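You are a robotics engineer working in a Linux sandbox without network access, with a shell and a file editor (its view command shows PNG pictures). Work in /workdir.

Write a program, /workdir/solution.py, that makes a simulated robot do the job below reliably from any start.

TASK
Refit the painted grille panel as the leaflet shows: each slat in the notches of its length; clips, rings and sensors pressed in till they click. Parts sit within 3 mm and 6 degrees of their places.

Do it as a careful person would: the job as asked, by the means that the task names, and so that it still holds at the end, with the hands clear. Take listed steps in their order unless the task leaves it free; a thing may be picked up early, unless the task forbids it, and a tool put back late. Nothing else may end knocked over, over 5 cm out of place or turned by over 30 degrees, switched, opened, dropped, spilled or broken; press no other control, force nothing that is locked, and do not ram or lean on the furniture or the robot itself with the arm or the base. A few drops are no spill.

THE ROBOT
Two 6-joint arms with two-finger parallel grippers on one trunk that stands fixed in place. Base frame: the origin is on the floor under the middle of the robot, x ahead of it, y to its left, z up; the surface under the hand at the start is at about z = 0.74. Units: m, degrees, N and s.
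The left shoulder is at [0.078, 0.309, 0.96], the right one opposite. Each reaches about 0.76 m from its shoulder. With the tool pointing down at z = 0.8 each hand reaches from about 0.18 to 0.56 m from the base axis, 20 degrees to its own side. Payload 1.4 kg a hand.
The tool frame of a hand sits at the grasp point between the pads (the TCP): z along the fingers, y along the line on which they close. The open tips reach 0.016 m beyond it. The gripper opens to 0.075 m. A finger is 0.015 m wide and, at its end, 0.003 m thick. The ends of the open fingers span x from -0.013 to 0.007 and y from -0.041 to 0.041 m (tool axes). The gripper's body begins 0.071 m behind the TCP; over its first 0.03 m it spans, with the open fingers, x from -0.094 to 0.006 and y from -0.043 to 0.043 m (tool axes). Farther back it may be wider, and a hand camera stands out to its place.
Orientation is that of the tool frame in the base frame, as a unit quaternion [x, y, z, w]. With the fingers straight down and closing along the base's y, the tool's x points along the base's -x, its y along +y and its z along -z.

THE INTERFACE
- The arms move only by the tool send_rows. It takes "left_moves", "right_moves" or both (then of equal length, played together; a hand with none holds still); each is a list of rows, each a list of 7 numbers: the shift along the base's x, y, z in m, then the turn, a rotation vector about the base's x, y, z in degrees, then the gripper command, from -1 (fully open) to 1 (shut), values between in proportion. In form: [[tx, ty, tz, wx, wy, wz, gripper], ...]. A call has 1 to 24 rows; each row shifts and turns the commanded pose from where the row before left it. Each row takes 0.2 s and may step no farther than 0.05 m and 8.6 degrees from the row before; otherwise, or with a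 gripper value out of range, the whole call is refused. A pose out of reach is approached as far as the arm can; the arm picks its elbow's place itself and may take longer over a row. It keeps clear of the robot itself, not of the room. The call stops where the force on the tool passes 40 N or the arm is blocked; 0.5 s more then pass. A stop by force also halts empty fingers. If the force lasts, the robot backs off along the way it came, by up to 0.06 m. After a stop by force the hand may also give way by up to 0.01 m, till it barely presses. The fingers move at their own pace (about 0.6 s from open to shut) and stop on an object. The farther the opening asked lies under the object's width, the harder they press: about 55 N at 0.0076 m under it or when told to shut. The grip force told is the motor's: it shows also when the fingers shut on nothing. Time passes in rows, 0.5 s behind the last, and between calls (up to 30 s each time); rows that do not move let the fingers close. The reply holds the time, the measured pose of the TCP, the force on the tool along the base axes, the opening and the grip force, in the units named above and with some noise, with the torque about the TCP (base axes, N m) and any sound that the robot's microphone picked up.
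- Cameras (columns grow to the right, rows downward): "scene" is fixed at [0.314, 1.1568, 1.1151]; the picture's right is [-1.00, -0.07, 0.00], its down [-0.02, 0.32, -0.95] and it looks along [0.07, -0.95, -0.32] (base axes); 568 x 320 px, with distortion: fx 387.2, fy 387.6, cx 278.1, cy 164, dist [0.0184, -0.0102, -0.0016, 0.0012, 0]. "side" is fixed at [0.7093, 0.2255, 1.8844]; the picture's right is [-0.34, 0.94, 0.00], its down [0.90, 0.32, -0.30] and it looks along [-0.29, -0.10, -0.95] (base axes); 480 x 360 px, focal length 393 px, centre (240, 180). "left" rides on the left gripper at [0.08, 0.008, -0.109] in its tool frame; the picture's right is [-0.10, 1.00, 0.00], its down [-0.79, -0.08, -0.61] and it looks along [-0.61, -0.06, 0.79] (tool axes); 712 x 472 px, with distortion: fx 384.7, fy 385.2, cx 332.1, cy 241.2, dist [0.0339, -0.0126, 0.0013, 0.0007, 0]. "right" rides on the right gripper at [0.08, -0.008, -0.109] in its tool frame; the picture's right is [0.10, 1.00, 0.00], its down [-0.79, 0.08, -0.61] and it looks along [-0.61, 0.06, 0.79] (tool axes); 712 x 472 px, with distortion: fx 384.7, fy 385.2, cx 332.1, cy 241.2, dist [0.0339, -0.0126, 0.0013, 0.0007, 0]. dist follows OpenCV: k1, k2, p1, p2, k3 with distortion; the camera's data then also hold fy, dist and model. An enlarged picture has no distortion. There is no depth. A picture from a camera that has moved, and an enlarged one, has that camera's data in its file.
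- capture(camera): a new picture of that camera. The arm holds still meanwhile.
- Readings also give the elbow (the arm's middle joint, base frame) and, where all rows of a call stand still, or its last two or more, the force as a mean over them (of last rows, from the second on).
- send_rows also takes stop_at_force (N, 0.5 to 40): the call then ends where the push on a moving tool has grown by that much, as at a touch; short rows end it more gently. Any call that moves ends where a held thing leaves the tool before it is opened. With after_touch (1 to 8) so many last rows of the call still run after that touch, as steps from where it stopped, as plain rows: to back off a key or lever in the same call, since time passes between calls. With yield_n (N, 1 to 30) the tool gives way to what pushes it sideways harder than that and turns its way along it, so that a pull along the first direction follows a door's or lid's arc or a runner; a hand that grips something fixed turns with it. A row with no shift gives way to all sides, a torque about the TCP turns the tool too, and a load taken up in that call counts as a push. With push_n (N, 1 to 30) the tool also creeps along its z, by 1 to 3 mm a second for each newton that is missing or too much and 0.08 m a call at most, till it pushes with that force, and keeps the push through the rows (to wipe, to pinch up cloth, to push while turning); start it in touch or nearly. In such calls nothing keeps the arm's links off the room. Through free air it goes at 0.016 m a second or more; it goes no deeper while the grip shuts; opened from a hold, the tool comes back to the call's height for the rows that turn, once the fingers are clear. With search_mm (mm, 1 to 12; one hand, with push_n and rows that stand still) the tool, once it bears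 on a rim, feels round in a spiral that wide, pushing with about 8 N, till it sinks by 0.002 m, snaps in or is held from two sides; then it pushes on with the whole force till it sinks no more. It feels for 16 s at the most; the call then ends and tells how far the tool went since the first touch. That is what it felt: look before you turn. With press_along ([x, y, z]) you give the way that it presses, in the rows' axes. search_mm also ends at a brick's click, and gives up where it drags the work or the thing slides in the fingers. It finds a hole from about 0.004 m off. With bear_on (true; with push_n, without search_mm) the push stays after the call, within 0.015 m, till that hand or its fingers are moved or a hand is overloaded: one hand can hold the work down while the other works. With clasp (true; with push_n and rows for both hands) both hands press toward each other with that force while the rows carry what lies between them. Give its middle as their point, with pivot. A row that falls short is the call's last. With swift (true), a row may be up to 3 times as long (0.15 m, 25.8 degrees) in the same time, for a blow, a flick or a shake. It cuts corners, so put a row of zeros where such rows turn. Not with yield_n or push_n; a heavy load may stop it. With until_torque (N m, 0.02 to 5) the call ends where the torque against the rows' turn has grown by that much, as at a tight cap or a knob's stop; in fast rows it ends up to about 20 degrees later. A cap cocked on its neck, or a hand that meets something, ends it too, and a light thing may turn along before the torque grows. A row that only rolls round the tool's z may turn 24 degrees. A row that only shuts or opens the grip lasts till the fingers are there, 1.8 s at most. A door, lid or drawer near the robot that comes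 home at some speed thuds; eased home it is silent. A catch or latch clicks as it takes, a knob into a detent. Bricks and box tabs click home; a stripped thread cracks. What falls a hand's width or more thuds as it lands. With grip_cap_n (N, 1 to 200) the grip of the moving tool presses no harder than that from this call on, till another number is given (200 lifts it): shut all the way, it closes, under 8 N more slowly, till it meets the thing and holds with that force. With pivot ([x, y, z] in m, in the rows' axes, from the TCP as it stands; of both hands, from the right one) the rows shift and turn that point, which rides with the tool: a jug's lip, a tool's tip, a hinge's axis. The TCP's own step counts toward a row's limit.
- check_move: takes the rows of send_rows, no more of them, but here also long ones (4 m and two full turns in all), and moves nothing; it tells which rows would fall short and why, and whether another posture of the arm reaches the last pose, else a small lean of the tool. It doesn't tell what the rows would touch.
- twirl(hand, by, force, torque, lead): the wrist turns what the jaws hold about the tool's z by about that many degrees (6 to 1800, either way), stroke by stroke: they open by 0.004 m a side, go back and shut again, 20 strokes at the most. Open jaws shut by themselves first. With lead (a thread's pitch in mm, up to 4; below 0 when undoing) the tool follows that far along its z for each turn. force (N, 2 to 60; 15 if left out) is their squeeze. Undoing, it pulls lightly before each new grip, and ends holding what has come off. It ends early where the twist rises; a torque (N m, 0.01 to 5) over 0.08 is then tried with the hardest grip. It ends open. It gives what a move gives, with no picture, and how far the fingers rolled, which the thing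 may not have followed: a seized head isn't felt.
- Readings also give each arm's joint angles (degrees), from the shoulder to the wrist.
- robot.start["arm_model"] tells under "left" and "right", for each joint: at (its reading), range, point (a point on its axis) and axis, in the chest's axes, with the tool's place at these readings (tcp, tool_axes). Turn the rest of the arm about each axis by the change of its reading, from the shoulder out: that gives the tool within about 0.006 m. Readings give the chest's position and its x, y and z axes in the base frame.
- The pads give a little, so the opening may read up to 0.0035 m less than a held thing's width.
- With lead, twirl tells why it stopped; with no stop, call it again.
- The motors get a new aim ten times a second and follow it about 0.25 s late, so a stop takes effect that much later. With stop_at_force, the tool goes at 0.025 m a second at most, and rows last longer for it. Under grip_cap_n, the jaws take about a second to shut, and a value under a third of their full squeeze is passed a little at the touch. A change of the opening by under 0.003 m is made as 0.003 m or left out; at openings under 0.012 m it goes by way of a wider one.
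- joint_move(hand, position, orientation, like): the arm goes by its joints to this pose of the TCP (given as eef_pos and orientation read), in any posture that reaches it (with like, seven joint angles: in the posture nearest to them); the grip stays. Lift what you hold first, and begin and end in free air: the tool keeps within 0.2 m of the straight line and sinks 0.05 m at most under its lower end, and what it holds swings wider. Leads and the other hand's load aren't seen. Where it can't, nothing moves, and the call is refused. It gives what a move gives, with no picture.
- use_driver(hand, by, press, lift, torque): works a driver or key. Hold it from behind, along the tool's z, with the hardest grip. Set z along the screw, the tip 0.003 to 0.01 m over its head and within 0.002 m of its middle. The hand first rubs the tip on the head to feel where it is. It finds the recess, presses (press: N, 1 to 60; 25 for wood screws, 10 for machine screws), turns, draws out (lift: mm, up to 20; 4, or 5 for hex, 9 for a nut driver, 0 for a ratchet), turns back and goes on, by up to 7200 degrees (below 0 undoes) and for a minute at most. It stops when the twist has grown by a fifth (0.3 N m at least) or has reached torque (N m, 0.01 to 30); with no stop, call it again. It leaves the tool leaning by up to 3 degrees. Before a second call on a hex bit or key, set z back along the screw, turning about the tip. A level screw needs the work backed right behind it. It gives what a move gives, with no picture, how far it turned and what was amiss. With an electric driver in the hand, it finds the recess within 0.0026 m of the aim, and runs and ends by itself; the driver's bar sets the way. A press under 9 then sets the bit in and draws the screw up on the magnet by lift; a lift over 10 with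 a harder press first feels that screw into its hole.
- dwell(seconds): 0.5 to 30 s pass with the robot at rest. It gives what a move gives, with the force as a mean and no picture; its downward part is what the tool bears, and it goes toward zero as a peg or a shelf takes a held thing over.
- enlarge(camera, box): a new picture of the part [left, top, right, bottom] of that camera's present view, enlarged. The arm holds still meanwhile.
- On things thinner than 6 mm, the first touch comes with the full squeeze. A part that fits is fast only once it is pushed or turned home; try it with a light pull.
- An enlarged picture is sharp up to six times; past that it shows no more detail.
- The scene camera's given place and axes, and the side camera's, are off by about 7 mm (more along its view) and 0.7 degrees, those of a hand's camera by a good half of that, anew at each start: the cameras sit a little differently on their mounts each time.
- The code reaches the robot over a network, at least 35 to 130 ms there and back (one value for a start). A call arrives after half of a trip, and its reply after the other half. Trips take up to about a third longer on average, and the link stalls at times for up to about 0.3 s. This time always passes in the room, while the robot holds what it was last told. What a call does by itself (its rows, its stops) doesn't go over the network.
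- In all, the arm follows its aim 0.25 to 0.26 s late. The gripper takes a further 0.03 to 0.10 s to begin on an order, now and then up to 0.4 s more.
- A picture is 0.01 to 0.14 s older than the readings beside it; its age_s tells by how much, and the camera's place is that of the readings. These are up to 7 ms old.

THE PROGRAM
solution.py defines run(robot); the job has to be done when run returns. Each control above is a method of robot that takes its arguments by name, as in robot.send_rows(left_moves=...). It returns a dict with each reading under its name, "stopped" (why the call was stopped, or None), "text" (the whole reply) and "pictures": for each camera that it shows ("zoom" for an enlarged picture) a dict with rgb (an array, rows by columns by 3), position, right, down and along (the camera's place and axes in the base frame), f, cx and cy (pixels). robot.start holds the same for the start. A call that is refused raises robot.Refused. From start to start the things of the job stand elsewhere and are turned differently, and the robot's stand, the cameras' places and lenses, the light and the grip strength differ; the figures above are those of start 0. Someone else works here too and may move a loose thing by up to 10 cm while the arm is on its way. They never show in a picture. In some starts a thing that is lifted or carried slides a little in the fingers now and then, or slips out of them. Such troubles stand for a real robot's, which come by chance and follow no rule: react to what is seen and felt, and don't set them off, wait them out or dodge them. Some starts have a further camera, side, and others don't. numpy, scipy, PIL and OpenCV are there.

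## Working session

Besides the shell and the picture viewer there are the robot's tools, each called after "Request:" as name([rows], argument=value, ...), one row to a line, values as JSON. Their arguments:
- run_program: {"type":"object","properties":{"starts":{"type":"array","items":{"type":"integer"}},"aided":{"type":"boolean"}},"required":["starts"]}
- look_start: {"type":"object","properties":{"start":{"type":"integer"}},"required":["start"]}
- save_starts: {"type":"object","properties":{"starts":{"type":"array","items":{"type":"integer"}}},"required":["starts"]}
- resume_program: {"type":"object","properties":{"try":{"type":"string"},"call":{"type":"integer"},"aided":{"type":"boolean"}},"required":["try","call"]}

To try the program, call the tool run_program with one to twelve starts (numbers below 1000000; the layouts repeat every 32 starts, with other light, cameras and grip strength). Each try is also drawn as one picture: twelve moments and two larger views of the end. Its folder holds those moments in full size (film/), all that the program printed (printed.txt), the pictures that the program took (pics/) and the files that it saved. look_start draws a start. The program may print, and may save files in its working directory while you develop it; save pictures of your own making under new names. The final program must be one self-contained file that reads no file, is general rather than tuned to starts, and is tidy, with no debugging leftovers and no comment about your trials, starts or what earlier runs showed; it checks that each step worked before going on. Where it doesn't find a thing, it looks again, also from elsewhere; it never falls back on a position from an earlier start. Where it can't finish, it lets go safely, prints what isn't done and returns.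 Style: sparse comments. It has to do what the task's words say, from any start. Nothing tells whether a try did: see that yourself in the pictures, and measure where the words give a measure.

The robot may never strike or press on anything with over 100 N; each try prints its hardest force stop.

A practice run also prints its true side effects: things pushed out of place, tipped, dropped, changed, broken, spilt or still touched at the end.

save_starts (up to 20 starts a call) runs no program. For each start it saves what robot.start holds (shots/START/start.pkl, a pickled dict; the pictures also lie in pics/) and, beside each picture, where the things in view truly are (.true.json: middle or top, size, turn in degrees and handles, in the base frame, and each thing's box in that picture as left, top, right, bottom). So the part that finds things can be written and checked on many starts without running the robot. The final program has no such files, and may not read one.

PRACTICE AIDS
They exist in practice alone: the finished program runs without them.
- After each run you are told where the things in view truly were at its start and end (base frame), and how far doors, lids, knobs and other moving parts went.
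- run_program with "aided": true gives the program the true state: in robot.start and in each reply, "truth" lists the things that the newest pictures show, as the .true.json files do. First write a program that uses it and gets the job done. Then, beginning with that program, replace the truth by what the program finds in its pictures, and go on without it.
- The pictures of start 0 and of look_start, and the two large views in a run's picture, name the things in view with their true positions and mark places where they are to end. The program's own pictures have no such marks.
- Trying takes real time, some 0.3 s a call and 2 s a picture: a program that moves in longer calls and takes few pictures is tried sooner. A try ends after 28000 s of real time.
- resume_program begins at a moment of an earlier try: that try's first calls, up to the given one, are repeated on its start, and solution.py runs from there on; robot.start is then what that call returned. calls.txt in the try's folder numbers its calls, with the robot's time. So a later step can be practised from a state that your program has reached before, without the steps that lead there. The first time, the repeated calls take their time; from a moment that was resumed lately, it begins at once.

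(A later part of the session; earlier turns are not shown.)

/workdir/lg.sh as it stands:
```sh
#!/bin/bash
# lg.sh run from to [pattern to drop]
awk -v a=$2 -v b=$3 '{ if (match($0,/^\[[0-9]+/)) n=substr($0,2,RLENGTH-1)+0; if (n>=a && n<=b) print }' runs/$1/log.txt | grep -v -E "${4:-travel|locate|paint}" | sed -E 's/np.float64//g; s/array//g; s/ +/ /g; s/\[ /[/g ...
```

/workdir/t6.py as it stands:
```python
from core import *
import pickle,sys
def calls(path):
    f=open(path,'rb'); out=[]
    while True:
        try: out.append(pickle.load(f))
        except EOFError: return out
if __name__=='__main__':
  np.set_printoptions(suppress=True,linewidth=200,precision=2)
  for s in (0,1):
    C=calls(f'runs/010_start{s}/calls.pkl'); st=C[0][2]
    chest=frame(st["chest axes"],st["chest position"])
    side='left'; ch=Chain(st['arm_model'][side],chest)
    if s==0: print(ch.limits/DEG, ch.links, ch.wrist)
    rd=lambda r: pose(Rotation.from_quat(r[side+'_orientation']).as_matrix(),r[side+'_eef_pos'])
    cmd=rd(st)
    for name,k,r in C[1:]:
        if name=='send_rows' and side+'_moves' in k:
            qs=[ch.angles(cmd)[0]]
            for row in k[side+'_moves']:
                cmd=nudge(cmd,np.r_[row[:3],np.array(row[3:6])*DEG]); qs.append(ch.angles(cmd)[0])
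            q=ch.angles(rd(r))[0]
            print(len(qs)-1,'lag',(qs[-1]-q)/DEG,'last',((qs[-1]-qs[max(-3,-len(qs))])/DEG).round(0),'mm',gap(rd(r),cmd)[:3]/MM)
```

Request:
run_program(starts=[0,1,2,3], aided=true)

```text
start 0: the program ran to its end; ended at 525 s after 286 calls; force stops 0; side effects: none; picture: runs/013_start0/film.png
truly, at the start (base frame, m): shortest slat middle [0.324, 0.035, 0.751], turned -92.0 degrees; short slat middle [0.247, 0.34, 0.751], turned -87.0 degrees; long slat middle [0.273, 0.088, 0.751], turned -82.0 degrees; longest slat middle [0.329, 0.337, 0.751], turned -95.0 degrees; side trim middle [0.305, 0.647, 0.748], turned -94.0 degrees; fog light middle [0.526, 0.501, 0.757], turned 80.0 degrees; side trim middle [0.367, -0.111, 0.748], turned -84.0 degrees; fog light middle [0.533, -0.104, 0.757], turned 120.0 degrees; fog light ring middle [0.369, 0.512, 0.747], turned 160.0 degrees; fog light ring middle [0.558, -0.294, 0.747], turned -130.0 degrees; parking sensor middle [0.444, 0.494, 0.753], turned 25.0 degrees; parking sensor middle [0.601, 0.463, 0.753], turned 101.0 degrees; push clip middle [0.443, -0.295, 0.749], turned 96.0 degrees; push clip middle [0.607, 0.116, 0.749], turned 87.0 degrees; push clip middle [0.379, -0.156, 0.749], turned -11.0 degrees; push clip middle [0.341, -0.211, 0.749], turned 81.0 degrees
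truly, at the end (base frame, m): shortest slat middle [0.44, 0.201, 0.771], turned -90.0 degrees; short slat middle [0.467, 0.201, 0.771], turned 90.0 degrees; long slat middle [0.493, 0.201, 0.771], turned -90.0 degrees; longest slat middle [0.519, 0.2, 0.771], turned 90.0 degrees; side trim middle [0.479, 0.091, 0.778], turned -104.0 degrees; fog light middle [0.526, 0.501, 0.757], turned 80.0 degrees; side trim middle [0.481, 0.311, 0.778], turned -77.0 degrees; fog light middle [0.533, -0.104, 0.757], turned 120.0 degrees; fog light ring middle [0.369, 0.512, 0.747], turned 160.0 degrees; fog light ring middle [0.558, -0.294, 0.747], turned -130.0 degrees; parking sensor middle [0.444, 0.494, 0.753], turned 25.0 degrees; parking sensor middle [0.601, 0.463, 0.753], turned 101.0 degrees; push clip middle [0.423, 0.297, 0.776], turned -146.0 degrees; push clip middle [0.607, 0.116, 0.749], turned 87.0 degrees; push clip middle [0.379, -0.156, 0.749], turned -11.0 degrees; push clip middle [0.536, 0.076, 0.776], turned -174.0 degrees
EXC

start 1: the program ran to its end; ended at 785 s after 408 calls; force stops 0; side effects: none; picture: runs/013_start1/film.png
truly, at the start (base frame, m): shortest slat middle [0.357, -0.069, 0.751], turned -94.0 degrees; short slat middle [0.313, 0.195, 0.751], turned -90.0 degrees; long slat middle [0.314, -0.07, 0.751], turned -86.0 degrees; longest slat middle [0.381, 0.199, 0.751], turned 80.0 degrees; side trim middle [0.454, 0.422, 0.748], turned 161.0 degrees; fog light middle [0.691, 0.403, 0.757], turned 78.0 degrees; side trim middle [0.463, -0.209, 0.748], turned -80.0 degrees; fog light middle [0.646, -0.118, 0.757], turned 179.0 degrees; fog light ring middle [0.533, 0.587, 0.747], turned 144.0 degrees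; fog light ring middle [0.443, -0.417, 0.747], turned 172.0 degrees; parking sensor middle [0.621, 0.483, 0.753], turned -68.0 degrees; parking sensor middle [0.389, 0.496, 0.753], turned 68.0 degrees; push clip middle [0.398, -0.12, 0.749], turned -114.0 degrees; push clip middle [0.643, -0.171, 0.749], turned -174.0 degrees; push clip middle [0.557, -0.361, 0.749], turned -149.0 degrees; push clip middle [0.345, -0.258, 0.749], turned -147.0 degrees
truly, at the end (base frame, m): shortest slat middle [0.492, 0.1, 0.771], turned -90.0 degrees; short slat middle [0.518, 0.099, 0.771], turned -90.0 degrees; long slat middle [0.544, 0.099, 0.771], turned -90.0 degrees; longest slat middle [0.569, 0.099, 0.771], turned 90.0 degrees; side trim middle [0.532, 0.21, 0.778], turned 104.0 degrees; fog light middle [0.691, 0.403, 0.757], turned 78.0 degrees; side trim middle [0.531, -0.011, 0.778], turned -104.0 degrees; fog light middle [0.646, -0.118, 0.757], turned 179.0 degrees; fog light ring middle [0.533, 0.587, 0.747], turned 144.0 degrees; fog light ring middle [0.443, -0.417, 0.747], turned 172.0 degrees; parking sensor middle [0.621, 0.483, 0.753], turned -68.0 degrees; parking sensor middle [0.389, 0.496, 0.753], turned 68.0 degrees; push clip middle [0.398, -0.12, 0.749], turned -114.0 degrees; push clip middle [0.331, 0.218, 0.752], turned 107.0 degrees; push clip middle [0.474, 0.196, 0.776], turned -180.0 degrees; push clip middle [0.474, 0.004, 0.776], turned 171.0 degrees
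EXC

start 2: the program ran to its end; ended at 936 s after 529 calls; force stops 1, the hardest at 43 N; side effects: none; picture: runs/013_start2/film.png
truly, at the start (base frame, m): shortest slat middle [0.315, 0.131, 0.751], turned -88.0 degrees; short slat middle [0.258, 0.38, 0.751], turned -101.0 degrees; long slat middle [0.276, 0.022, 0.751], turned -85.0 degrees; longest slat middle [0.35, 0.383, 0.751], turned -87.0 degrees; side trim middle [0.376, 0.609, 0.748], turned 4.0 degrees; fog light middle [0.574, 0.525, 0.757], turned 93.0 degrees; side trim middle [0.577, -0.249, 0.748], turned -70.0 degrees; fog light middle [0.617, 0.31, 0.757], turned 142.0 degrees; fog light ring middle [0.484, 0.575, 0.747], turned -165.0 degrees; fog light ring middle [0.67, 0.021, 0.747], turned -93.0 degrees; parking sensor middle [0.539, 0.721, 0.753], turned -67.0 degrees; parking sensor middle [0.454, 0.663, 0.753], turned -72.0 degrees; push clip middle [0.377, 0.041, 0.749], turned -160.0 degrees; push clip middle [0.594, 0.045, 0.749], turned -137.0 degrees; push clip middle [0.368, 0.11, 0.749], turned 178.0 degrees; push clip middle [0.688, -0.107, 0.749], turned -15.0 degrees
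truly, at the end (base frame, m): shortest slat middle [0.442, 0.249, 0.771], turned 90.0 degrees; short slat middle [0.468, 0.249, 0.771], turned -90.0 degrees; long slat middle [0.494, 0.249, 0.771], turned 90.0 degrees; longest slat middle [0.52, 0.25, 0.771], turned -90.0 degrees; side trim middle [0.48, 0.36, 0.778], turned -76.0 degrees; fog light middle [0.503, 0.431, 0.771], turned 96.0 degrees; side trim middle [0.481, 0.14, 0.778], turned -104.0 degrees; fog light middle [0.503, 0.068, 0.771], turned 143.0 degrees; fog light ring middle [0.503, 0.431, 0.777], turned -166.0 degrees; fog light ring middle [0.502, 0.069, 0.777], turned -91.0 degrees; parking sensor middle [0.436, 0.084, 0.767], turned -67.0 degrees; parking sensor middle [0.437, 0.416, 0.767], turned -71.0 degrees; push clip middle [0.424, 0.346, 0.776], turned 146.0 degrees; push clip middle [0.297, 0.19, 0.75], turned 180.0 degrees; push clip middle [0.538, 0.374, 0.776], turned 167.0 degrees; push clip middle [0.423, 0.154, 0.776], turned 168.0 degrees

start 3: the program ran to its end; ended at 996 s after 554 calls; force stops 0; side effects: wg clip on the floor; picture: runs/013_start3/film.png
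truly, at the start (base frame, m): shortest slat middle [0.358, -0.236, 0.751], turned 172.0 degrees; short slat middle [0.248, 0.105, 0.751], turned -84.0 degrees; long slat middle [0.351, 0.088, 0.751], turned -83.0 degrees; longest slat middle [0.357, 0.377, 0.751], turned 13.0 degrees; side trim middle [0.647, 0.514, 0.748], turned 119.0 degrees; fog light middle [0.617, 0.293, 0.757], turned 179.0 degrees; side trim middle [0.704, -0.276, 0.748], turned 43.0 degrees; fog light middle [0.613, 0.054, 0.757], turned -176.0 degrees; fog light ring middle [0.734, 0.392, 0.747], turned -111.0 degrees; fog light ring middle [0.569, -0.223, 0.747], turned -94.0 degrees; parking sensor middle [0.419, 0.469, 0.753], turned 91.0 degrees; parking sensor middle [0.351, 0.484, 0.753], turned -21.0 degrees; push clip middle [0.564, -0.412, 0.749], turned -106.0 degrees; push clip middle [0.266, -0.301, 0.749], turned -164.0 degrees; push clip middle [0.369, -0.084, 0.749], turned -151.0 degrees; push clip middle [0.307, -0.343, 0.749], turned 159.0 degrees
truly, at the end (base frame, m): shortest slat middle [0.441, 0.101, 0.771], turned -90.0 degrees; short slat middle [0.467, 0.101, 0.771], turned -90.0 degrees; long slat middle [0.493, 0.102, 0.771], turned -90.0 degrees; longest slat middle [0.519, 0.101, 0.771], turned -90.0 degrees; side trim middle [0.48, 0.211, 0.778], turned 104.0 degrees; fog light middle [0.501, 0.282, 0.771], turned -176.0 degrees; side trim middle [0.481, -0.009, 0.778], turned 76.0 degrees; fog light middle [0.502, -0.08, 0.771], turned -174.0 degrees; fog light ring middle [0.5, 0.282, 0.777], turned -109.0 degrees; fog light ring middle [0.502, -0.08, 0.777], turned 97.0 degrees; parking sensor middle [0.435, 0.267, 0.767], turned 94.0 degrees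; parking sensor middle [0.436, -0.065, 0.767], turned 40.0 degrees; push clip middle [0.096, -0.367, 0.012], turned 112.0 degrees; push clip middle [0.536, 0.226, 0.776], turned -130.0 degrees; push clip middle [0.422, 0.197, 0.776], turned 125.0 degrees; push clip middle [0.537, -0.023, 0.776], turned -180.0 degrees
```

```bash
cd /workdir; ls runs/013_start2 | grep -v pkl; for s in 0 1 2 3; do echo == $s; grep -E "GONE|SLID|SHORT|put back|Trouble|Error|staging|HEIGHT|pushed|cpu" runs/013_start$s/log.txt | sed -E 's/ +/ /g' | cut -c1-110 | grep -v -E "HEIGHT.*(slat|trim) -?[01]\." ; done
```

```text
calls.txt
film
film.png
log.txt
pics
printed.txt
solution.py
== 0
[63 124s] GONE a long slat slipped out of the fingers [-81. -83. 32.]
[149 270s] HEIGHT shortest slat 2.8
[163 287s] GONE a side trim wasn't gripped [-111. -312. -22.]
[179 316s] SLID
[215 383s] GONE a push clip isn't where it was [-143. -415. -21.]
[236 422s] HEIGHT push clip 4.9
[246 440s] pushed [-0.9 0.3 -1.7 0.2 0.4 -0. ] False
[265 483s] HEIGHT push clip 0.6
[275 501s] pushed [-3. -1.1 -2.6 -1.2 0.8 -0.2] False
 raise Trouble(f"a {part.kind.name} can't be reached")
<run_path>.Trouble: a push clip can't be reached
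[286 525s] cpu 48.335026678
== 1
[111 196s] GONE a longest slat slipped out of the fingers [40. -2. 23.]
[117 206s] GONE a short slat isn't where it was [ 38. -27. -19.]
[125 231s] GONE a longest slat isn't where it was [ 15. 47. -19.]
[131 242s] GONE a short slat isn't where it was [ 45. -17. -19.]
[153 281s] HEIGHT shortest slat 2.4
[159 288s] GONE a longest slat isn't where it was [ 26. -39. -19.]
[167 313s] GONE a long slat isn't where it was [ 17. 34. -19.]
[173 324s] GONE a long slat isn't where it was [ 44. -21. -19.]
[179 336s] GONE a longest slat isn't where it was [ 26. -39. -19.]
[187 362s] GONE a short slat isn't where it was [ 17. 36. -19.]
[193 373s] GONE a long slat isn't where it was [ 44. -21. -19.]
[199 386s] GONE a longest slat isn't where it was [ -4. -46. -19.]
[207 410s] GONE a short slat isn't where it was [-40. 49. -19.]
[213 420s] GONE a longest slat isn't where it was [-27. 4. -19.]
[220 438s] GONE a side trim isn't where it was [ -67. -311. -22.]
[278 542s] HEIGHT push clip -0.1
[286 553s] pushed [ 0. 0.5 -2.2 0.8 -0. -0.1] False
[288 554s] staging left 168 inf 2.0 [-194. -271.]
[288 554s] staging right 168 3.4 2.0 [-194. -271.]
[313 608s] HEIGHT push clip 10.5
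[323 620s] HEIGHT push clip 1.5
[333 637s] pushed [-1.3 0.3 -1.6 0.1 0.4 -0.1] False
[335 638s] staging left 168 inf 2.0 [-200. 88.]
[335 638s] staging right 168 4.2 2.0 [-200. 88.]
[368 701s] HEIGHT push clip 7.6
[374 712s] HEIGHT push clip 7.7
[377 715s] SLID
[377 715s] put back: a push clip can't be put in place with this hold
[382 725s] GONE a push clip was put back [-198. 107. -12.]
[389 742s] GONE a push clip isn't where it was [-200. 117. -20.]
[396 759s] GONE a push clip isn't where it was [-200. 116. -20.]
[400 767s] staging left 168 3.2 2.0 [-200. 112.]
[400 767s] staging right 168 4.2 2.0 [-200. 88.]
[403 777s] GONE a push clip isn't where it was [-200. 117. -19.]
[406 784s] SHORT out of reach
[407 784s] SHORT out of reach
[408 785s] SHORT out of reach
 raise Trouble("the hand didn't get there")
<run_path>.Trouble: the hand didn't get there
[408 785s] cpu 102.672334015
== 2
[65 118s] SLID
[85 149s] SLID
[93 163s] HEIGHT longest slat 2.2
[153 253s] SLID
[202 344s] HEIGHT push clip 2.7
[211 361s] pushed [-1.9 -0.8 -1.4 -0.6 0.5 0.1] False
[213 362s] staging left 168 10.9 2.0 [-220. 88.]
[213 362s] staging right 168 8.5 2.1 [-200. -153.]
[249 417s] HEIGHT push clip 0.7
[256 425s] pushed [-1.8 0.1 -1.4 0.1 0.3 -0.1] False
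[258 426s] staging left 168 3.2 2.0 [-220. 88.]
[258 426s] staging right 168 3.5 2.0 [-180. -72.]
[286 475s] HEIGHT push clip 0.7
[294 486s] pushed [ 0.3 -0.4 -2. -1.4 -0.4 0.2] False
[296 487s] staging left 168 10.1 2.0 [-220. 88.]
[296 487s] staging right 168 4.3 2.0 [-180. -72.]
[316 524s] GONE a push clip isn't where it was [-180. -60. -20.]
[322 535s] GONE a push clip isn't where it was [-184. -61. -20.]
[329 552s] GONE a push clip isn't where it was [-184. -61. -20.]
[336 570s] GONE a push clip isn't where it was [-184. -61. -20.]
[343 587s] GONE a push clip isn't where it was [-184. -61. -20.]
[350 604s] GONE a push clip isn't where it was [-184. -61. -21.]
[357 622s] GONE a push clip isn't where it was [-184. -61. -20.]
[364 639s] GONE a push clip isn't where it was [-184. -61. -21.]
[371 656s] GONE a push clip isn't where it was [-184. -61. -20.]
[378 673s] GONE a push clip isn't where it was [-184. -61. -20.]
[397 707s] HEIGHT fog light 1.0
[413 740s] HEIGHT fog light -1.0
[433 778s] HEIGHT fog light ring 0.1
[442 792s] pushed [ 0.4 -0.7 -3. -0.7 -0.4 -0.1] False
[461 833s] HEIGHT fog light ring -1.6
[472 852s] pushed [-0.3 1.4 -3.1 0.8 -0.7 -0.1] False
[477 864s] GONE a parking sensor isn't where it was [-26. 413. -17.]
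[496 892s] HEIGHT parking sensor 0.7
[503 899s] pushed [-2.4 0. -2.5 -0. 0.6 -0.1] False
[518 921s] HEIGHT parking sensor 2.0
[526 930s] pushed [-0.8 -0.3 -2.2 -0.2 0.4 -0.1] False
[529 936s] cpu 96.27714578
== 3
[66 124s] SLID
[73 137s] HEIGHT short slat -2.8
[103 182s] GONE a longest slat isn't where it was [-123. 277. -19.]
[133 235s] GONE a shortest slat isn't where it was [-121. -337. -18.]
[192 335s] SLID
[219 379s] HEIGHT push clip 2.9
[227 391s] pushed [-0.5 -1.4 -2.6 -1.2 -0.7 -0. ] False
[243 414s] SLID
[250 436s] HEIGHT push clip 15.3
[258 459s] HEIGHT push clip 12.0
[266 476s] HEIGHT push clip 10.6
[267 477s] put back: a push clip won't go in
[272 487s] GONE a push clip was put back [-209. -403. -21.]
[298 549s] HEIGHT push clip -4.1
[305 557s] pushed [-0.7 -0.3 0.8 -0.2 -0.1 -0.3] False
[307 558s] staging left 168 5.7 2.0 [-220. -248.]
[307 558s] staging right 168 5.7 2.0 [-180. 148.]
[342 632s] HEIGHT push clip -1.8
[352 650s] pushed [-1.4 -0.7 -1.3 -0.4 0.3 -0. ] False
[354 651s] staging left 168 14.1 2.0 [-200. 72.]
[354 651s] staging right 168 3.2 2.0 [-226. -51.]
[386 703s] HEIGHT push clip 1.7
[393 713s] pushed [-0.2 -1.5 -2. -0.8 0.3 0.1] False
[410 749s] HEIGHT fog light -0.7
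[428 784s] HEIGHT fog light 0.1
[444 808s] SLID
[452 837s] HEIGHT fog light ring -0.3
[461 851s] pushed [ 0.2 -1.5 -2.6 -0.9 -1. -0.1] False
[467 864s] GONE a fog light ring isn't where it was [250. 295. -23.]
[473 870s] GONE a fog light ring isn't where it was [251. 294. -23.]
[493 900s] HEIGHT fog light ring -1.6
[500 908s] pushed [-0.7 0.4 -3.8 -0. 0.1 -0. ] False
[516 942s] HEIGHT parking sensor -1.1
[523 948s] pushed [-0.4 -0.2 -3. -0.1 0.2 -0.1] False
[541 973s] HEIGHT parking sensor -0.2
[550 987s] pushed [ 0. 1.4 -3.3 0.7 -0.4 -0.1] False
[554 996s] cpu 69.061881041
```

```bash
cd /workdir && W=420 ./lg.sh 013_start2 199 214; W=420 ./lg.sh 013_start2 431 445 ; python3 - <<'E'
from t6 import *
import collections,re
c=collections.Counter()
for s in range(4):
    C=calls(f'/workdir/runs/013_start{s}/calls.pkl')
    for n,(name,k,r) in enumerate(C[1:],1):
        for l in r.get('text','').splitlines():
            if not l.startswith(('left_','right_','chest','time','taken')): c[re.sub(r'-?[\d.]+','#',l).replace('left','H').replace('right','H')[:170]]+=1
        for key in r:
            if not key.startswith(('left_','right_','chest')): c['KEY '+re.sub('left|right','H',key)]+=1
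for k,v in c.most_common(): print(v,k)
E
```

```text
[199 329s] hold [(0.74, 24, ([0.2, -0.0 , -0.2, -0.0 , -0.1, -0.])), (0.9, 24, ([1.4, -0.2, -2.3, -0.4, 2.5, -0.3]))] width 17.4
[199 329s] truth-est [-6.5 9.1 -0.7] z 0.789 tilt 5 est 0.5 yaw 
[199 329s] present miss [-0.1 1.1 4.4 -0.2 -0.3 0.1]
[201 330s] over [0.2 0.1 16.5 -0.2 -0.3 0.1]
[202 344s] press 8 {'search_mm': 4} ['the right tool went since the first touch: [-0.0037, 0.0009, -0.002]', 'heard: snap', 'stopped in row 4 (right hand): it sank and bears again, or is held from two sides; the commanded pose is now the measured one'] [-0.2 -1.3 2.]
[202 344s] pressed [-2.7 1.2 2.7 -2.4 -7.7 -2.4] False
[202 344s] truth-est [-7.9 8.8 -1.1] z 0.776 tilt 2 est 8.0 yaw 
[202 344s] HEIGHT push clip 2.7
[204 346s] push left 0.0 (0, 0, 0)
[208 358s] SITS push clip 0.81 35 1.0 0.96 off 1.1 [0.3 0.2 1.0 0.2 -0.7 -0.] True
[208 358s] truth-est [-8.5 8.9 2.8] z 0.776 tilt 0 est 0.2 yaw 
[211 361s] press 27 {} [] [1.3 0.2 23.8]
[211 361s] pushed [-1.9 -0.8 -1.4 -0.6 0.5 0.1] False
[211 361s] truth-est [-8.5 8.9 2.8] z 0.776 tilt 0 est 0.2 yaw 
[213 362s] SITS push clip 0.86 33 1.0 0.72 off 1.2 [0.2 0.2 1.1 0.3 -0.5 0.] True
[213 362s] truth-est [-8.4 8.8 2.6] z 0.776 tilt 0 est 0.2 yaw 
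[213 362s] costs [[15.2, 15.2, 9.6], [inf, inf, inf], [inf, inf, inf]] 0 2 1
[213 362s] staging left 168 10.9 2.0 [-220.0 88.]
[213 362s] staging right 168 8.5 2.1 [-200.0 -153.]
[213 362s] take right push clip cost 5.3 tilt (2, -16, 110) miss [176.3 523.4 -189.1 -21.1 -6.8 162.1]
[432 761s] over [0.2 0.3 11.9 0.2 0.0 -0.]
[433 778s] press 8 {'search_mm': 4} ['the left tool went since the first touch: [-0.0002, 0.0001, 0.0]', 'stops so far: 1, the hardest at 43 N'] [-1.1 -2.1 8.6]
[433 778s] pressed [-0.5 0.4 0.1 0.6 0.2 -0.4] False
[433 778s] truth-est [-12.6 12.8 4.1] z 0.778 tilt 0 est 0.5 yaw 
[433 778s] HEIGHT fog light ring 0.1
[435 781s] push left 0.2 (0, 0, 100)
[438 788s] SITS fog light ring 0.76 147 0.85 0.94 off 2.3 [0.2 -0.1 1.7 1.1 -0.0 -0.] True
[438 788s] truth-est [-13.0 12.3 4.1] z 0.778 tilt 0 est 0.2 yaw 
[442 792s] press 27 {} ['heard: snap', 'stops so far: 1, the hardest at 43 N'] [1.3 3.5 19.3]
[442 792s] pushed [0.4 -0.7 -3.0 -0.7 -0.4 -0.1] False
[442 792s] truth-est [-13.0 12.3 3.1] z 0.777 tilt 0 est 0.2 yaw 
[444 793s] SITS fog light ring 0.8 126 0.5 0.86 off 1.1 [0.0 -0.1 0.5 1.0 0.1 -0.] True
[444 793s] truth-est [-13.0 12.3 3.1] z 0.777 tilt 0 est 0.2 yaw 
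[444 793s] costs [[2.0]] 0 0 1
[444 793s] take right fog light ring cost 2.0 tilt (51, 0, 28) miss [473.3 501.5 -187.9 -12.6 -50.2 77.5]
1777 KEY stopped
1777 KEY text
1777 KEY truth
1777 KEY pictures
1312 H joints allow a turn about the tool's z of: [#, #]
1312 KEY time
1312 KEY H joints allow a turn about the tool's z of
465 KEY taken
207 stops so far: #, the hardest at # N
207 KEY stops so far
29 the H tool went since the first touch: [#, #, #]
29 KEY the H tool went since the first touch
19 KEY heard
18 heard: snap
17 KEY stopped in row 4 (H hand)
16 stopped in row # (H hand): it sank and bears again, or is held from two sides; the commanded pose is now the measured one
3 H hand out of reach, approached as far as the arm can: row # (row #: the arm would meet the robot's body; short by # m and # degrees)
3 KEY H hand out of reach, approached as far as the arm can
2 stopped in row # (H hand): the held thing H the tool; the commanded pose is now the measured one
1 KEY stopped in row 7 (H hand)
1 KEY stopped in row 11 (H hand)
1 stopped in row # (H hand): the force on the tool passed its limit at # N (the readings are from after the stop); the commanded pose is now the measured one
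1 heard: thud, thud
```

```bash
cd /workdir && for s in 0 1 2 3; do echo == $s; grep -E "press |HEIGHT (push|fog|park)|put [0-9]" runs/013_start$s/log.txt | awk '/ put /{p=$4" "$5$6$7; next} /press 8/{a=$1; s=($0~/snap/)?"SNAP":"-"; match($0,/touch: \[[^]]*\]/); w=substr($0,RSTART+7,RLENGTH-7); e=($0~/it sank/)?"sank":"nostop"; next} /HEIGHT/{print a,p,$4,$5,$NF,w,e,s; next} /press 27/{print "     push", ($0~/snap/)?"SNAP":"-", $(NF)}' | paste -sd'|' | sed 's/|     push/ push/g' | tr '|' '\n'; done; python3 - <<'E'
from t6 import *
C=calls('/workdir/runs/013_start2/calls.pkl')
for t in C[-3][2]['truth']+C[330][2]['truth']: print({k:v for k,v in t.items() if k!='box'})
for n,(name,k,r) in enumerate(C):
    if 'passed its limit' in r.get('text',''): print(n,k.keys(),r['stopped'])
E
```

```text
== 0
[236 0.4 (59,-1,31) push clip 4.9 [-0.0035, -0.0029, -0.0089] sank - push SNAP 24.2]
[265 0.2 (59,1,-15) push clip 0.6 [-0.003, 0.0006, 0.0006] nostop - push SNAP 18.3]
== 1
[278 0.0 (59,0,0) push clip -0.1 [-0.0013, 0.0, -0.0026] sank SNAP push - 19.2]
[313 0.2 (55,0,10) push clip 10.5 [0.0002, 0.0001, -0.0012] nostop -
[323 0.2 (55,0,10) push clip 1.5 [-0.0005, 0.0001, -0.0008] sank SNAP push - 22.6]
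[368 0.2 (55,0,0) push clip 7.6 [0.0005, 0.0014, -0.0073] sank -
[374 0.0 (56,0,10) push clip 7.7 [0.0084, 0.0008, -0.0038] sank -
== 2
[202 0.8 (-40,0,170) push clip 2.7 [-0.0037, 0.0009, -0.002] sank SNAP push - 23.8]
[249 0.0 (56,0,1) push clip 0.7 [-0.0001, 0.0002, -0.0022] nostop SNAP push - 24.7]
[286 0.2 (56,0,0) push clip 0.7 [-0.0013, 0.0019, -0.0024] sank SNAP push - 20.1]
[397 0.0 (20,0,20) fog light 1.0 [0.0021, 0.0025, -0.0141] sank -
[413 0.0 (23,0,0) fog light -1.0 [0.0001, 0.0001, -0.0001] nostop -
[433 0.2 (0,0,-70) fog light 0.1 [-0.0002, 0.0001, 0.0] nostop - push SNAP 19.3]
[461 0.2 (48,0,30) fog light -1.6 [-0.0024, -0.0025, -0.0026] sank SNAP push - 18.6]
[496 0.0 (18,0,20) parking sensor 0.7 [-0.0004, -0.0004, -0.001] sank SNAP push - 23.8]
[518 0.0 (39,0,40) parking sensor 2.0 [0.001, 0.0013, -0.0146] sank - push SNAP 21.3]
== 3
[219 0.2 (57,0,0) push clip 2.9 [-0.0017, -0.001, -0.0115] sank - push SNAP 15.6]
[250 5.2 (52,-1,21) push clip 15.3 [0.0011, 0.0014, -0.0014] nostop -
[258 5.2 (52,-1,21) push clip 12.0 [-0.0043, 0.007, -0.0069] sank -
[266 5.2 (53,-1,21) push clip 10.6 [0.0004, 0.0062, -0.0068] sank -
[298 0.2 (-52,0,142) push clip -4.1 [-0.0018, 0.0031, -0.0014] nostop - push - 21.3]
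[342 0.0 (55,0,0) push clip -1.8 [-0.0039, 0.0018, -0.0014] nostop - push SNAP 24.1]
[386 0.2 (57,0,0) push clip 1.7 [-0.0061, 0.0012, -0.0124] sank - push SNAP ]
[410 0.0 (20,0,0) fog light -0.7 [-0.0006, 0.0, -0.0002] nostop -
[428 0.0 (29,0,-20) fog light 0.1 [-0.0002, -0.0004, -0.0003] nostop -
[452 0.2 (0,0,-70) fog light -0.3 [0.0001, 0.0002, 0.0] nostop - push SNAP 17.9]
[493 0.2 (51,0,0) fog light -1.6 [-0.0043, 0.0014, -0.0024] nostop SNAP push - 20.6]
[516 0.0 (0,0,0) parking sensor -1.1 [0.0, 0.0003, -0.0001] nostop - push SNAP 21.8]
[541 0.0 (-6,0,60) parking sensor -0.2 [-0.0001, 0.0, -0.0011] sank SNAP push - 18.8]
{'name': 'shortest slat', 'centre': [0.442, 0.249, 0.771], 'size': [0.2, 0.01, 0.022], 'yaw': 90.0, 'tilt': 0, 'foot_top_z': [0.76, 0.782]}
{'name': 'short slat', 'centre': [0.468, 0.249, 0.771], 'size': [0.214, 0.01, 0.022], 'yaw': -90.0, 'tilt': 0, 'foot_top_z': [0.76, 0.782]}
{'name': 'long slat', 'centre': [0.494, 0.249, 0.771], 'size': [0.226, 0.01, 0.022], 'yaw': 90.0, 'tilt': 0, 'foot_top_z': [0.76, 0.782]}
{'name': 'longest slat', 'centre': [0.52, 0.25, 0.771], 'size': [0.24, 0.01, 0.022], 'yaw': -90.0, 'tilt': 0, 'foot_top_z': [0.76, 0.782]}
{'name': 'side trim', 'centre': [0.48, 0.36, 0.778], 'size': [0.022, 0.142, 0.016], 'yaw': -76.0, 'tilt': 0, 'foot_top_z': [0.77, 0.786]}
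{'name': 'fog light', 'centre': [0.503, 0.431, 0.771], 'size': [0.048, 0.048, 0.034], 'yaw': 96.0, 'tilt': 0, 'foot_top_z': [0.754, 0.788]}
{'name': 'side trim', 'centre': [0.481, 0.14, 0.778], 'size': [0.022, 0.142, 0.016], 'yaw': -104.0, 'tilt': 0, 'foot_top_z': [0.77, 0.786]}
{'name': 'fog light', 'centre': [0.503, 0.068, 0.771], 'size': [0.048, 0.048, 0.034], 'yaw': 143.0, 'tilt': 0, 'foot_top_z': [0.754, 0.788]}
{'name': 'fog light ring', 'centre': [0.503, 0.431, 0.777], 'size': [0.058, 0.058, 0.014], 'yaw': -166.0, 'tilt': 0, 'foot_top_z': [0.77, 0.784]}
{'name': 'fog light ring', 'centre': [0.502, 0.069, 0.777], 'size': [0.058, 0.058, 0.014], 'yaw': -91.0, 'tilt': 0, 'foot_top_z': [0.77, 0.784]}
{'name': 'parking sensor', 'centre': [0.436, 0.084, 0.767], 'size': [0.022, 0.022, 0.026], 'yaw': -67.0, 'tilt': 0, 'foot_top_z': [0.754, 0.78]}
{'name': 'parking sensor', 'centre': [0.437, 0.416, 0.767], 'size': [0.022, 0.022, 0.026], 'yaw': -71.0, 'tilt': 0, 'foot_top_z': [0.754, 0.78]}
{'name': 'push clip', 'centre': [0.424, 0.346, 0.776], 'size': [0.019, 0.019, 0.025], 'yaw': 146.0, 'tilt': 0, 'foot_top_z': [0.763, 0.788]}
{'name': 'push clip', 'centre': [0.297, 0.19, 0.75], 'size': [0.019, 0.019, 0.025], 'yaw': 180.0, 'tilt': 90, 'foot_top_z': [0.737, 0.762]}
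{'name': 'push clip', 'centre': [0.538, 0.374, 0.776], 'size': [0.019, 0.019, 0.025], 'yaw': 167.0, 'tilt': 0, 'foot_top_z': [0.763, 0.788]}
{'name': 'push clip', 'centre': [0.423, 0.154, 0.776], 'size': [0.019, 0.019, 0.025], 'yaw': 168.0, 'tilt': 0, 'foot_top_z': [0.763, 0.788]}
{'name': 'shortest slat', 'centre': [0.442, 0.25, 0.771], 'size': [0.2, 0.01, 0.022], 'yaw': 90.0, 'tilt': 0, 'foot_top_z': [0.76, 0.782]}
{'name': 'short slat', 'centre': [0.468, 0.25, 0.771], 'size': [0.214, 0.01, 0.022], 'yaw': -90.0, 'tilt': 0, 'foot_top_z': [0.76, 0.782]}
{'name': 'long slat', 'centre': [0.494, 0.25, 0.771], 'size': [0.226, 0.01, 0.022], 'yaw': 90.0, 'tilt': 0, 'foot_top_z': [0.76, 0.782]}
{'name': 'longest slat', 'centre': [0.52, 0.251, 0.771], 'size': [0.24, 0.01, 0.022], 'yaw': -90.0, 'tilt': 0, 'foot_top_z': [0.76, 0.782]}
{'name': 'side trim', 'centre': [0.48, 0.361, 0.778], 'size': [0.022, 0.142, 0.016], 'yaw': -76.0, 'tilt': 0, 'foot_top_z': [0.77, 0.786]}
{'name': 'fog light', 'centre': [0.574, 0.525, 0.757], 'size': [0.048, 0.048, 0.034], 'yaw': 93.0, 'tilt': 0, 'foot_top_z': [0.74, 0.774]}
{'name': 'side trim', 'centre': [0.481, 0.141, 0.778], 'size': [0.022, 0.142, 0.016], 'yaw': -104.0, 'tilt': 0, 'foot_top_z': [0.77, 0.786]}
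{'name': 'fog light', 'centre': [0.617, 0.31, 0.757], 'size': [0.048, 0.048, 0.034], 'yaw': 142.0, 'tilt': 0, 'foot_top_z': [0.74, 0.774]}
{'name': 'fog light ring', 'centre': [0.484, 0.575, 0.747], 'size': [0.058, 0.058, 0.014], 'yaw': -165.0, 'tilt': 0, 'foot_top_z': [0.74, 0.754]}
{'name': 'fog light ring', 'centre': [0.67, 0.021, 0.747], 'size': [0.058, 0.058, 0.014], 'yaw': -93.0, 'tilt': 0, 'foot_top_z': [0.74, 0.754]}
{'name': 'parking sensor', 'centre': [0.539, 0.721, 0.753], 'size': [0.022, 0.022, 0.026], 'yaw': -67.0, 'tilt': 0, 'foot_top_z': [0.74, 0.766]}
{'name': 'parking sensor', 'centre': [0.454, 0.663, 0.753], 'size': [0.022, 0.022, 0.026], 'yaw': -72.0, 'tilt': 0, 'foot_top_z': [0.74, 0.766]}
{'name': 'push clip', 'centre': [0.424, 0.347, 0.776], 'size': [0.019, 0.019, 0.025], 'yaw': 146.0, 'tilt': 0, 'foot_top_z': [0.763, 0.788]}
{'name': 'push clip', 'centre': [0.297, 0.19, 0.75], 'size': [0.019, 0.019, 0.025], 'yaw': 180.0, 'tilt': 90, 'foot_top_z': [0.737, 0.762]}
{'name': 'push clip', 'centre': [0.538, 0.375, 0.776], 'size': [0.019, 0.019, 0.025], 'yaw': 167.0, 'tilt': 0, 'foot_top_z': [0.763, 0.788]}
{'name': 'push clip', 'centre': [0.424, 0.155, 0.776], 'size': [0.019, 0.019, 0.025], 'yaw': 168.0, 'tilt': 0, 'foot_top_z': [0.763, 0.788]}
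249 dict_keys(['left_moves', 'push_n', 'press_along', 'search_mm']) stopped in row 4 (left hand): the force on the tool passed its limit at 43 N (the readings are from after the stop); the commanded pose is now the measured one
```

```bash
cd /workdir && for s in 0 1 2 3; do echo == $s; grep -B1 -A1 SLID runs/013_start$s/log.txt | grep -v -E "SLID|^--" | sed -E 's/np.float64//g; s/array//g; s/ +/ /g; s/\[ /[/g' | cut -c1-170; done; ./lg.sh 013_start3 240 273
```

```text
== 0
[179 316s] hold [(0.36, 64, ([0.8, -0.7, -0. , 0.1, -0.1, 0.1])), (0.74, 59, ([-3.3, -0.3, 0.2, 0.2, -0.7, -0.1]))] width 17.0
[179 316s] truth-est [-6.2 1.5 1. ] z 0.77 tilt 1 est 0.7 yaw -0.1
== 1
[377 715s] hold [(0.2, 52, ([-0.3, 0.1, 0.1, -0. , -0.4, 0.1])), (0.44, 47, ([-1.3, 0.5, -0.1, -0. , 25.9, 0.5]))] width 17.4
[377 715s] truth-est [5. -12.3 10.5] z 0.803 tilt 64 est 26.5 yaw 
== 2
[65 118s] hold [(0.55, 40, ([-0. , -0.1, -0. , 0. , 0. , 0. ])), (0.76, 31, ([-1.1, -0.3, 0.4, -0.1, -2.6, 0.2]))] width 9.5
[65 118s] truth-est [-10.8 9.2 -1.9] z 0.792 tilt 3 est 5.0 yaw 2.0
[85 149s] hold [(0.42, 45, ([0.1, 0.1, 0. , -0. , 0. , -0. ])), (0.66, 35, ([-1.5, -0.1, -3.2, -1.2, -3.8, 0.8]))] width 9.5
[85 149s] truth-est [-10.5 10.8 -6.5] z 0.794 tilt 3 est 6.1 yaw 1.2
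[153 253s] hold [(0.35, 69, ([-0.7, 0.1, -0.1, 0. , -0.1, 0.1])), (0.84, 61, ([-1.4, 0.1, -2.2, 0.3, 0.4, -0.4]))] width 17.2
[153 253s] truth-est [-17.5 10.3 -1.1] z 0.77 tilt 1 est 0.7 yaw 0.5
== 3
[66 124s] hold [(0.4, 24, ([0.1, 0.2, 0. , 0.1, -0. , -0.1])), (0.81, 22, ([-2.2, 0.2, 1.7, 0.5, -0.7, -0.4]))] width 9.4
[66 124s] truth-est [-1.1 4.7 -0.3] z 0.794 tilt 2 est 3.0 yaw -0.3
[192 335s] hold [(0.34, 56, ([0.5, -0.4, 0. , 0. , 0. , -0.1])), (0.84, 54, ([-1.9, -0.2, -1.5, -0.4, 0.3, 0.4]))] width 17.2
[192 335s] truth-est [-1.7 4.6 -0.1] z 0.77 tilt 8 est 7.8 yaw 0.6
[243 414s] hold [(0.23, 56, ([-1.1, -0.2, -0.3, 0. , -0.3, -0. ])), (0.5, 50, ([-8.7, -0.4, -1.4, -0.4, -1.3, 0.5]))] width 19.5
[243 414s] truth-est [-0.6 5. -6.2] z 0.803 tilt 31 est 1.2 yaw 
[444 808s] hold [(0.25, 156, ([-0.4, 0.2, -0.3, -0.6, 0.4, -0. ])), (0.73, 146, ([-4. , -0.1, 0.1, 0.2, -0.2, 0. ]))] width 56.4
[444 808s] truth-est [0.8 0.9 0.7] z 0.772 tilt 0 est 0.7 yaw 
[241 408s] hold [(0.1, 56, ([0.5, 0.2, -0.2, -0.1, -0.7, 0.1])), (0.16, 50, ([-4.8, 0.1, -1.0 , 0.1, -1.2, -0.1]))] width 19.5
[241 408s] truth-est [1.6 6.4 -2.2] z 0.772 tilt 90 est 88.9 yaw 
[241 408s] put 0.0 (53, 0, 0)
[241 408s] present miss [136.3 491.1 30.7 35.6 -83.6 -36.]
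[243 414s] hold [(0.23, 56, ([-1.1, -0.2, -0.3, 0.0 , -0.3, -0.])), (0.5, 50, ([-8.7, -0.4, -1.4, -0.4, -1.3, 0.5]))] width 19.5
[243 414s] SLID
[243 414s] truth-est [-0.6 5.0 -6.2] z 0.803 tilt 31 est 1.2 yaw 
[243 414s] put 5.2 (52, -1, 21)
[243 414s] present miss [0.1 -7.1 -12.7 -0.6 1.2 19.2]
[245 416s] hold [(0.16, 52, ([0.3, -0.0 , 0.3, 0.0 , 0.3, -0.])), (0.31, 49, ([1.7, 0.0 , 2.9, -0.4, 4.3, 0.5]))] width 19.5
[245 416s] truth-est [-1.0 3.5 -5.3] z 0.789 tilt 31 est 0.1 yaw 
[245 416s] present miss [-1.3 1.7 1.9 -0.0 0.1 0.6]
[249 419s] over [1.1 0.5 17.7 -0.1 -0.3 0.4]
[250 436s] press 8 {'search_mm': 4} ['the right tool went since the first touch: [0.0011, 0.0014, -0.0014]'] [-0.9 -0.1 10.5]
[250 436s] pressed [0.2 2.5 15.3 3.3 -3.3 -1.4] False
[250 436s] truth-est [1.4 3.9 -3.5] z 0.788 tilt 33 est 4.6 yaw 
[250 436s] HEIGHT push clip 15.3
[251 437s] put 5.2 (52, -1, 21)
[251 437s] present miss [10.2 3.7 1.1 -1.0 0.2 -0.2]
[253 439s] hold [(0.22, 53, ([1.0 , -0.0 , 0.4, -0.0 , 0.1, 0.])), (0.27, 52, ([-0.3, -0.3, 3.7, 0.2, -1.1, -0.2]))] width 19.5
[253 439s] truth-est [-1.9 3.9 -3.8] z 0.789 tilt 32 est 1.9 yaw 
[253 439s] present miss [3.5 2.1 3.0 1.1 -1.4 -0.2]
[257 442s] over [0.6 0.6 18.2 0.3 0.0 0.2]
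[258 459s] press 8 {'search_mm': 4} ['the right tool went since the first touch: [-0.0043, 0.007, -0.0069]', 'stopped in row 4 (right hand): it sank and bears again, or is held from two sides; the com
[258 459s] pressed [-4.1 7.8 12.0 5.1 -4.0 -2.2] False
[258 459s] truth-est [-1.5 4.3 -5.4] z 0.783 tilt 35 est 6.4 yaw 
[258 459s] HEIGHT push clip 12.0
[259 460s] put 5.2 (53, -1, 21)
[259 460s] present miss [5.9 -5.2 -6.2 -4.1 3.4 2.1]
[261 462s] hold [(0.23, 52, ([1.1, 0.0 , 0.4, 0.1, 0.3, -0.1])), (0.31, 45, ([1.7, 0.1, -1.4, -0.2, 3.4, 0.2]))] width 19.5
[261 462s] truth-est [-1.1 4.2 -2.8] z 0.793 tilt 33 est 0.8 yaw 
[261 462s] present miss [1.5 -0.4 0.1 0.2 -0.6 -0.4]
[265 465s] over [0.8 1.1 17.3 0.2 -0.2 -0.1]
[266 476s] press 8 {'search_mm': 4} ['the right tool went since the first touch: [0.0004, 0.0062, -0.0068]', 'stopped in row 4 (right hand): it sank and bears again, or is held from two sides; the com
[266 476s] pressed [1.3 7.6 10.6 6.8 -4.0 -0.8] False
[266 476s] truth-est [-0.9 4.7 -4.1] z 0.783 tilt 37 est 7.8 yaw 
[266 476s] HEIGHT push clip 10.6
[267 477s] put back: a push clip won't go in
[272 487s] GONE a push clip was put back [-209.0 -403.0 -21.]
[272 487s] truth-est [-2.8 -5.5 0.3] z 0.75 tilt 90 est 88.7 yaw 
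```

```bash
cd /workdir && ./lg.sh 013_start3 229 240; ./lg.sh 013_start3 272 300 "travel|locate|paint|truth"; ./lg.sh 013_start2 313 316 "paint"; ls runs/013_start3/{spot,hold}2[3-9]* | tr '\n' ' '
```

```text
[229 392s] SITS push clip 0.76 35 1.0 0.16 off 0.6 [-0.2 0.5 0.2 1.6 0.9 0.] True
[229 392s] truth-est [1.1 2.0 1.3] z 0.776 tilt 0 est 0.2 yaw 
[229 392s] costs [[inf, inf, 8.4], [13.6, inf, 12.6], [5.6, 14.2, 5.6]] 2 0 1
[229 392s] take right push clip cost 5.6 tilt (-27, -8, 12) miss [-260.6 -266.9 -17.7 -17.5 -5.3 -123.7]
[231 398s] spot push clip 0.78 (0.78, 1.0, 72) moved [-2.4 0.3 1.9] False
[231 398s] take right push clip cost 14.6 tilt (-34, 0, 46) miss [-1.0 -4.2 2.5 3.5 10.3 28.7]
[233 401s] spot push clip 0.87 (0.87, 1.0, 69) moved [0.5 0.4 2.8] False
[233 401s] take right push clip cost 8.6 tilt (-35, 0, 46) miss [0.9 0.4 1.4 -1.3 0.8 0.9]
[238 406s] at part [-0.5 -0.7 0.5 -0.0 0.2 -0.2]
[239 407s] gripped 19.5
[272 487s] GONE a push clip was put back [-209.0 -403.0 -21.]
[276 492s] stock [('push clip', 0.91, 81, -518), ('push clip', 0.91, -110, -184), ('push clip', 0.87, -214, -411), ('fog light', 0.9, 138, 194), ('fog light', 0.85, 133, -46), ('fog light', 0.71, 89, 
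[276 492s] costs [[inf, inf, 8.4], [13.6, inf, 12.6], [10.9, 19.4, 10.9]] 0 2 1
[276 492s] take right push clip cost 8.4 tilt (43, 0, -93) miss [304.7 -153.7 -143.6 -12.8 97.0 129.7]
[279 503s] spot push clip 0.83 (0.83, 1.0, 51) moved [4.9 16.1 -1.] False
[279 503s] take right push clip cost 19.7 tilt (-30, 8, -101) miss [-10.8 -18.1 1.1 71.0 -19.1 -6.5]
[281 507s] spot push clip 0.92 (0.92, 1.0, 74) moved [-2.8 -10.5 0.9] False
[281 507s] take right push clip cost 22.0 tilt (39, 8, -113) miss [5.5 21.6 -0.4 -65.6 19.1 -9.3]
[283 511s] spot push clip 0.87 (0.87, 1.0, 50) moved [-0.5 -1.6 -1.8] False
[283 511s] take right push clip cost 8.1 tilt (36, 8, -111) miss [-0.1 -1.3 -1.4 2.5 -0.9 0.5]
[287 516s] at part [0.1 -0.3 0.6 -0.3 -0.2 -0.2]
[288 517s] gripped 17.9
[290 518s] hold [(0.94, 19, ([0.2, -0.1, -0.7, 0.0 , -0.7, 0.])), (0.99, 19, ([0.8, -0.1, -2.0 , 0.0 , 1.7, 0.]))] width 17.9
[290 518s] put 0.2 (-52, 0, 142)
[290 518s] present miss [-152.6 406.1 30.7 37.8 -91.4 -81.3]
[293 527s] hold [(0.82, 15, ([0.0 , 0.0 , -0.1, 0.0 , -0.1, 0.])), (0.88, 15, ([1.0 , 0.0 , -2.1, 0.1, 3.6, 0.1]))] width 17.9
[293 527s] present miss [1.8 2.9 -0.8 -0.3 0.1 0.2]
[297 530s] over [0.5 1.1 17.4 -0.0 -0.2 -0.2]
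[298 549s] press 8 {'search_mm': 4} ['the right tool went since the first touch: [-0.0018, 0.0031, -0.0014]'] [-5.3 -6.2 10.9]
[298 549s] pressed [-2.0 5.5 -4.1 -5.2 -3.6 -0.2] False
[298 549s] HEIGHT push clip -4.1
[300 551s] push right 0.0 (0, 0, 110)
[314 520s] travel right [-292.0 -733.0 210.] miss [-0.5 0.7 -0.] [-0.2 0.1 -0.2] None
[315 524s] travel left [-180.0 -43.0 24.] miss [1.7 -0.5 1.1] [0.3 0.1 0.] None
[316 524s] locate left doubt 2.6 score 0.97 42 off [-1.01 -0.11 0.64 0.16 -0.06 -0.2]
[316 524s] spot push clip 0.09 (0.67, 0.14, 68) moved [-4.2 0.7 0.2] True
[316 524s] GONE a push clip isn't where it was [-180.0 -60.0 -20.]
[316 524s] truth-est [-11.2 7.0 2.2] z 0.75 tilt 90 est 90.1 yaw 
runs/013_start3/hold241.pkl runs/013_start3/hold243.pkl runs/013_start3/hold245.pkl runs/013_start3/hold253.pkl runs/013_start3/hold261.pkl runs/013_start3/hold290.pkl runs/013_start3/hold293.pkl runs/013_start3/spot231.pkl runs/013_start3/spot233.pkl runs/013_start3/spot279.pkl runs/013_start3/spot281.pkl runs/013_start3/spot283.pkl 
```

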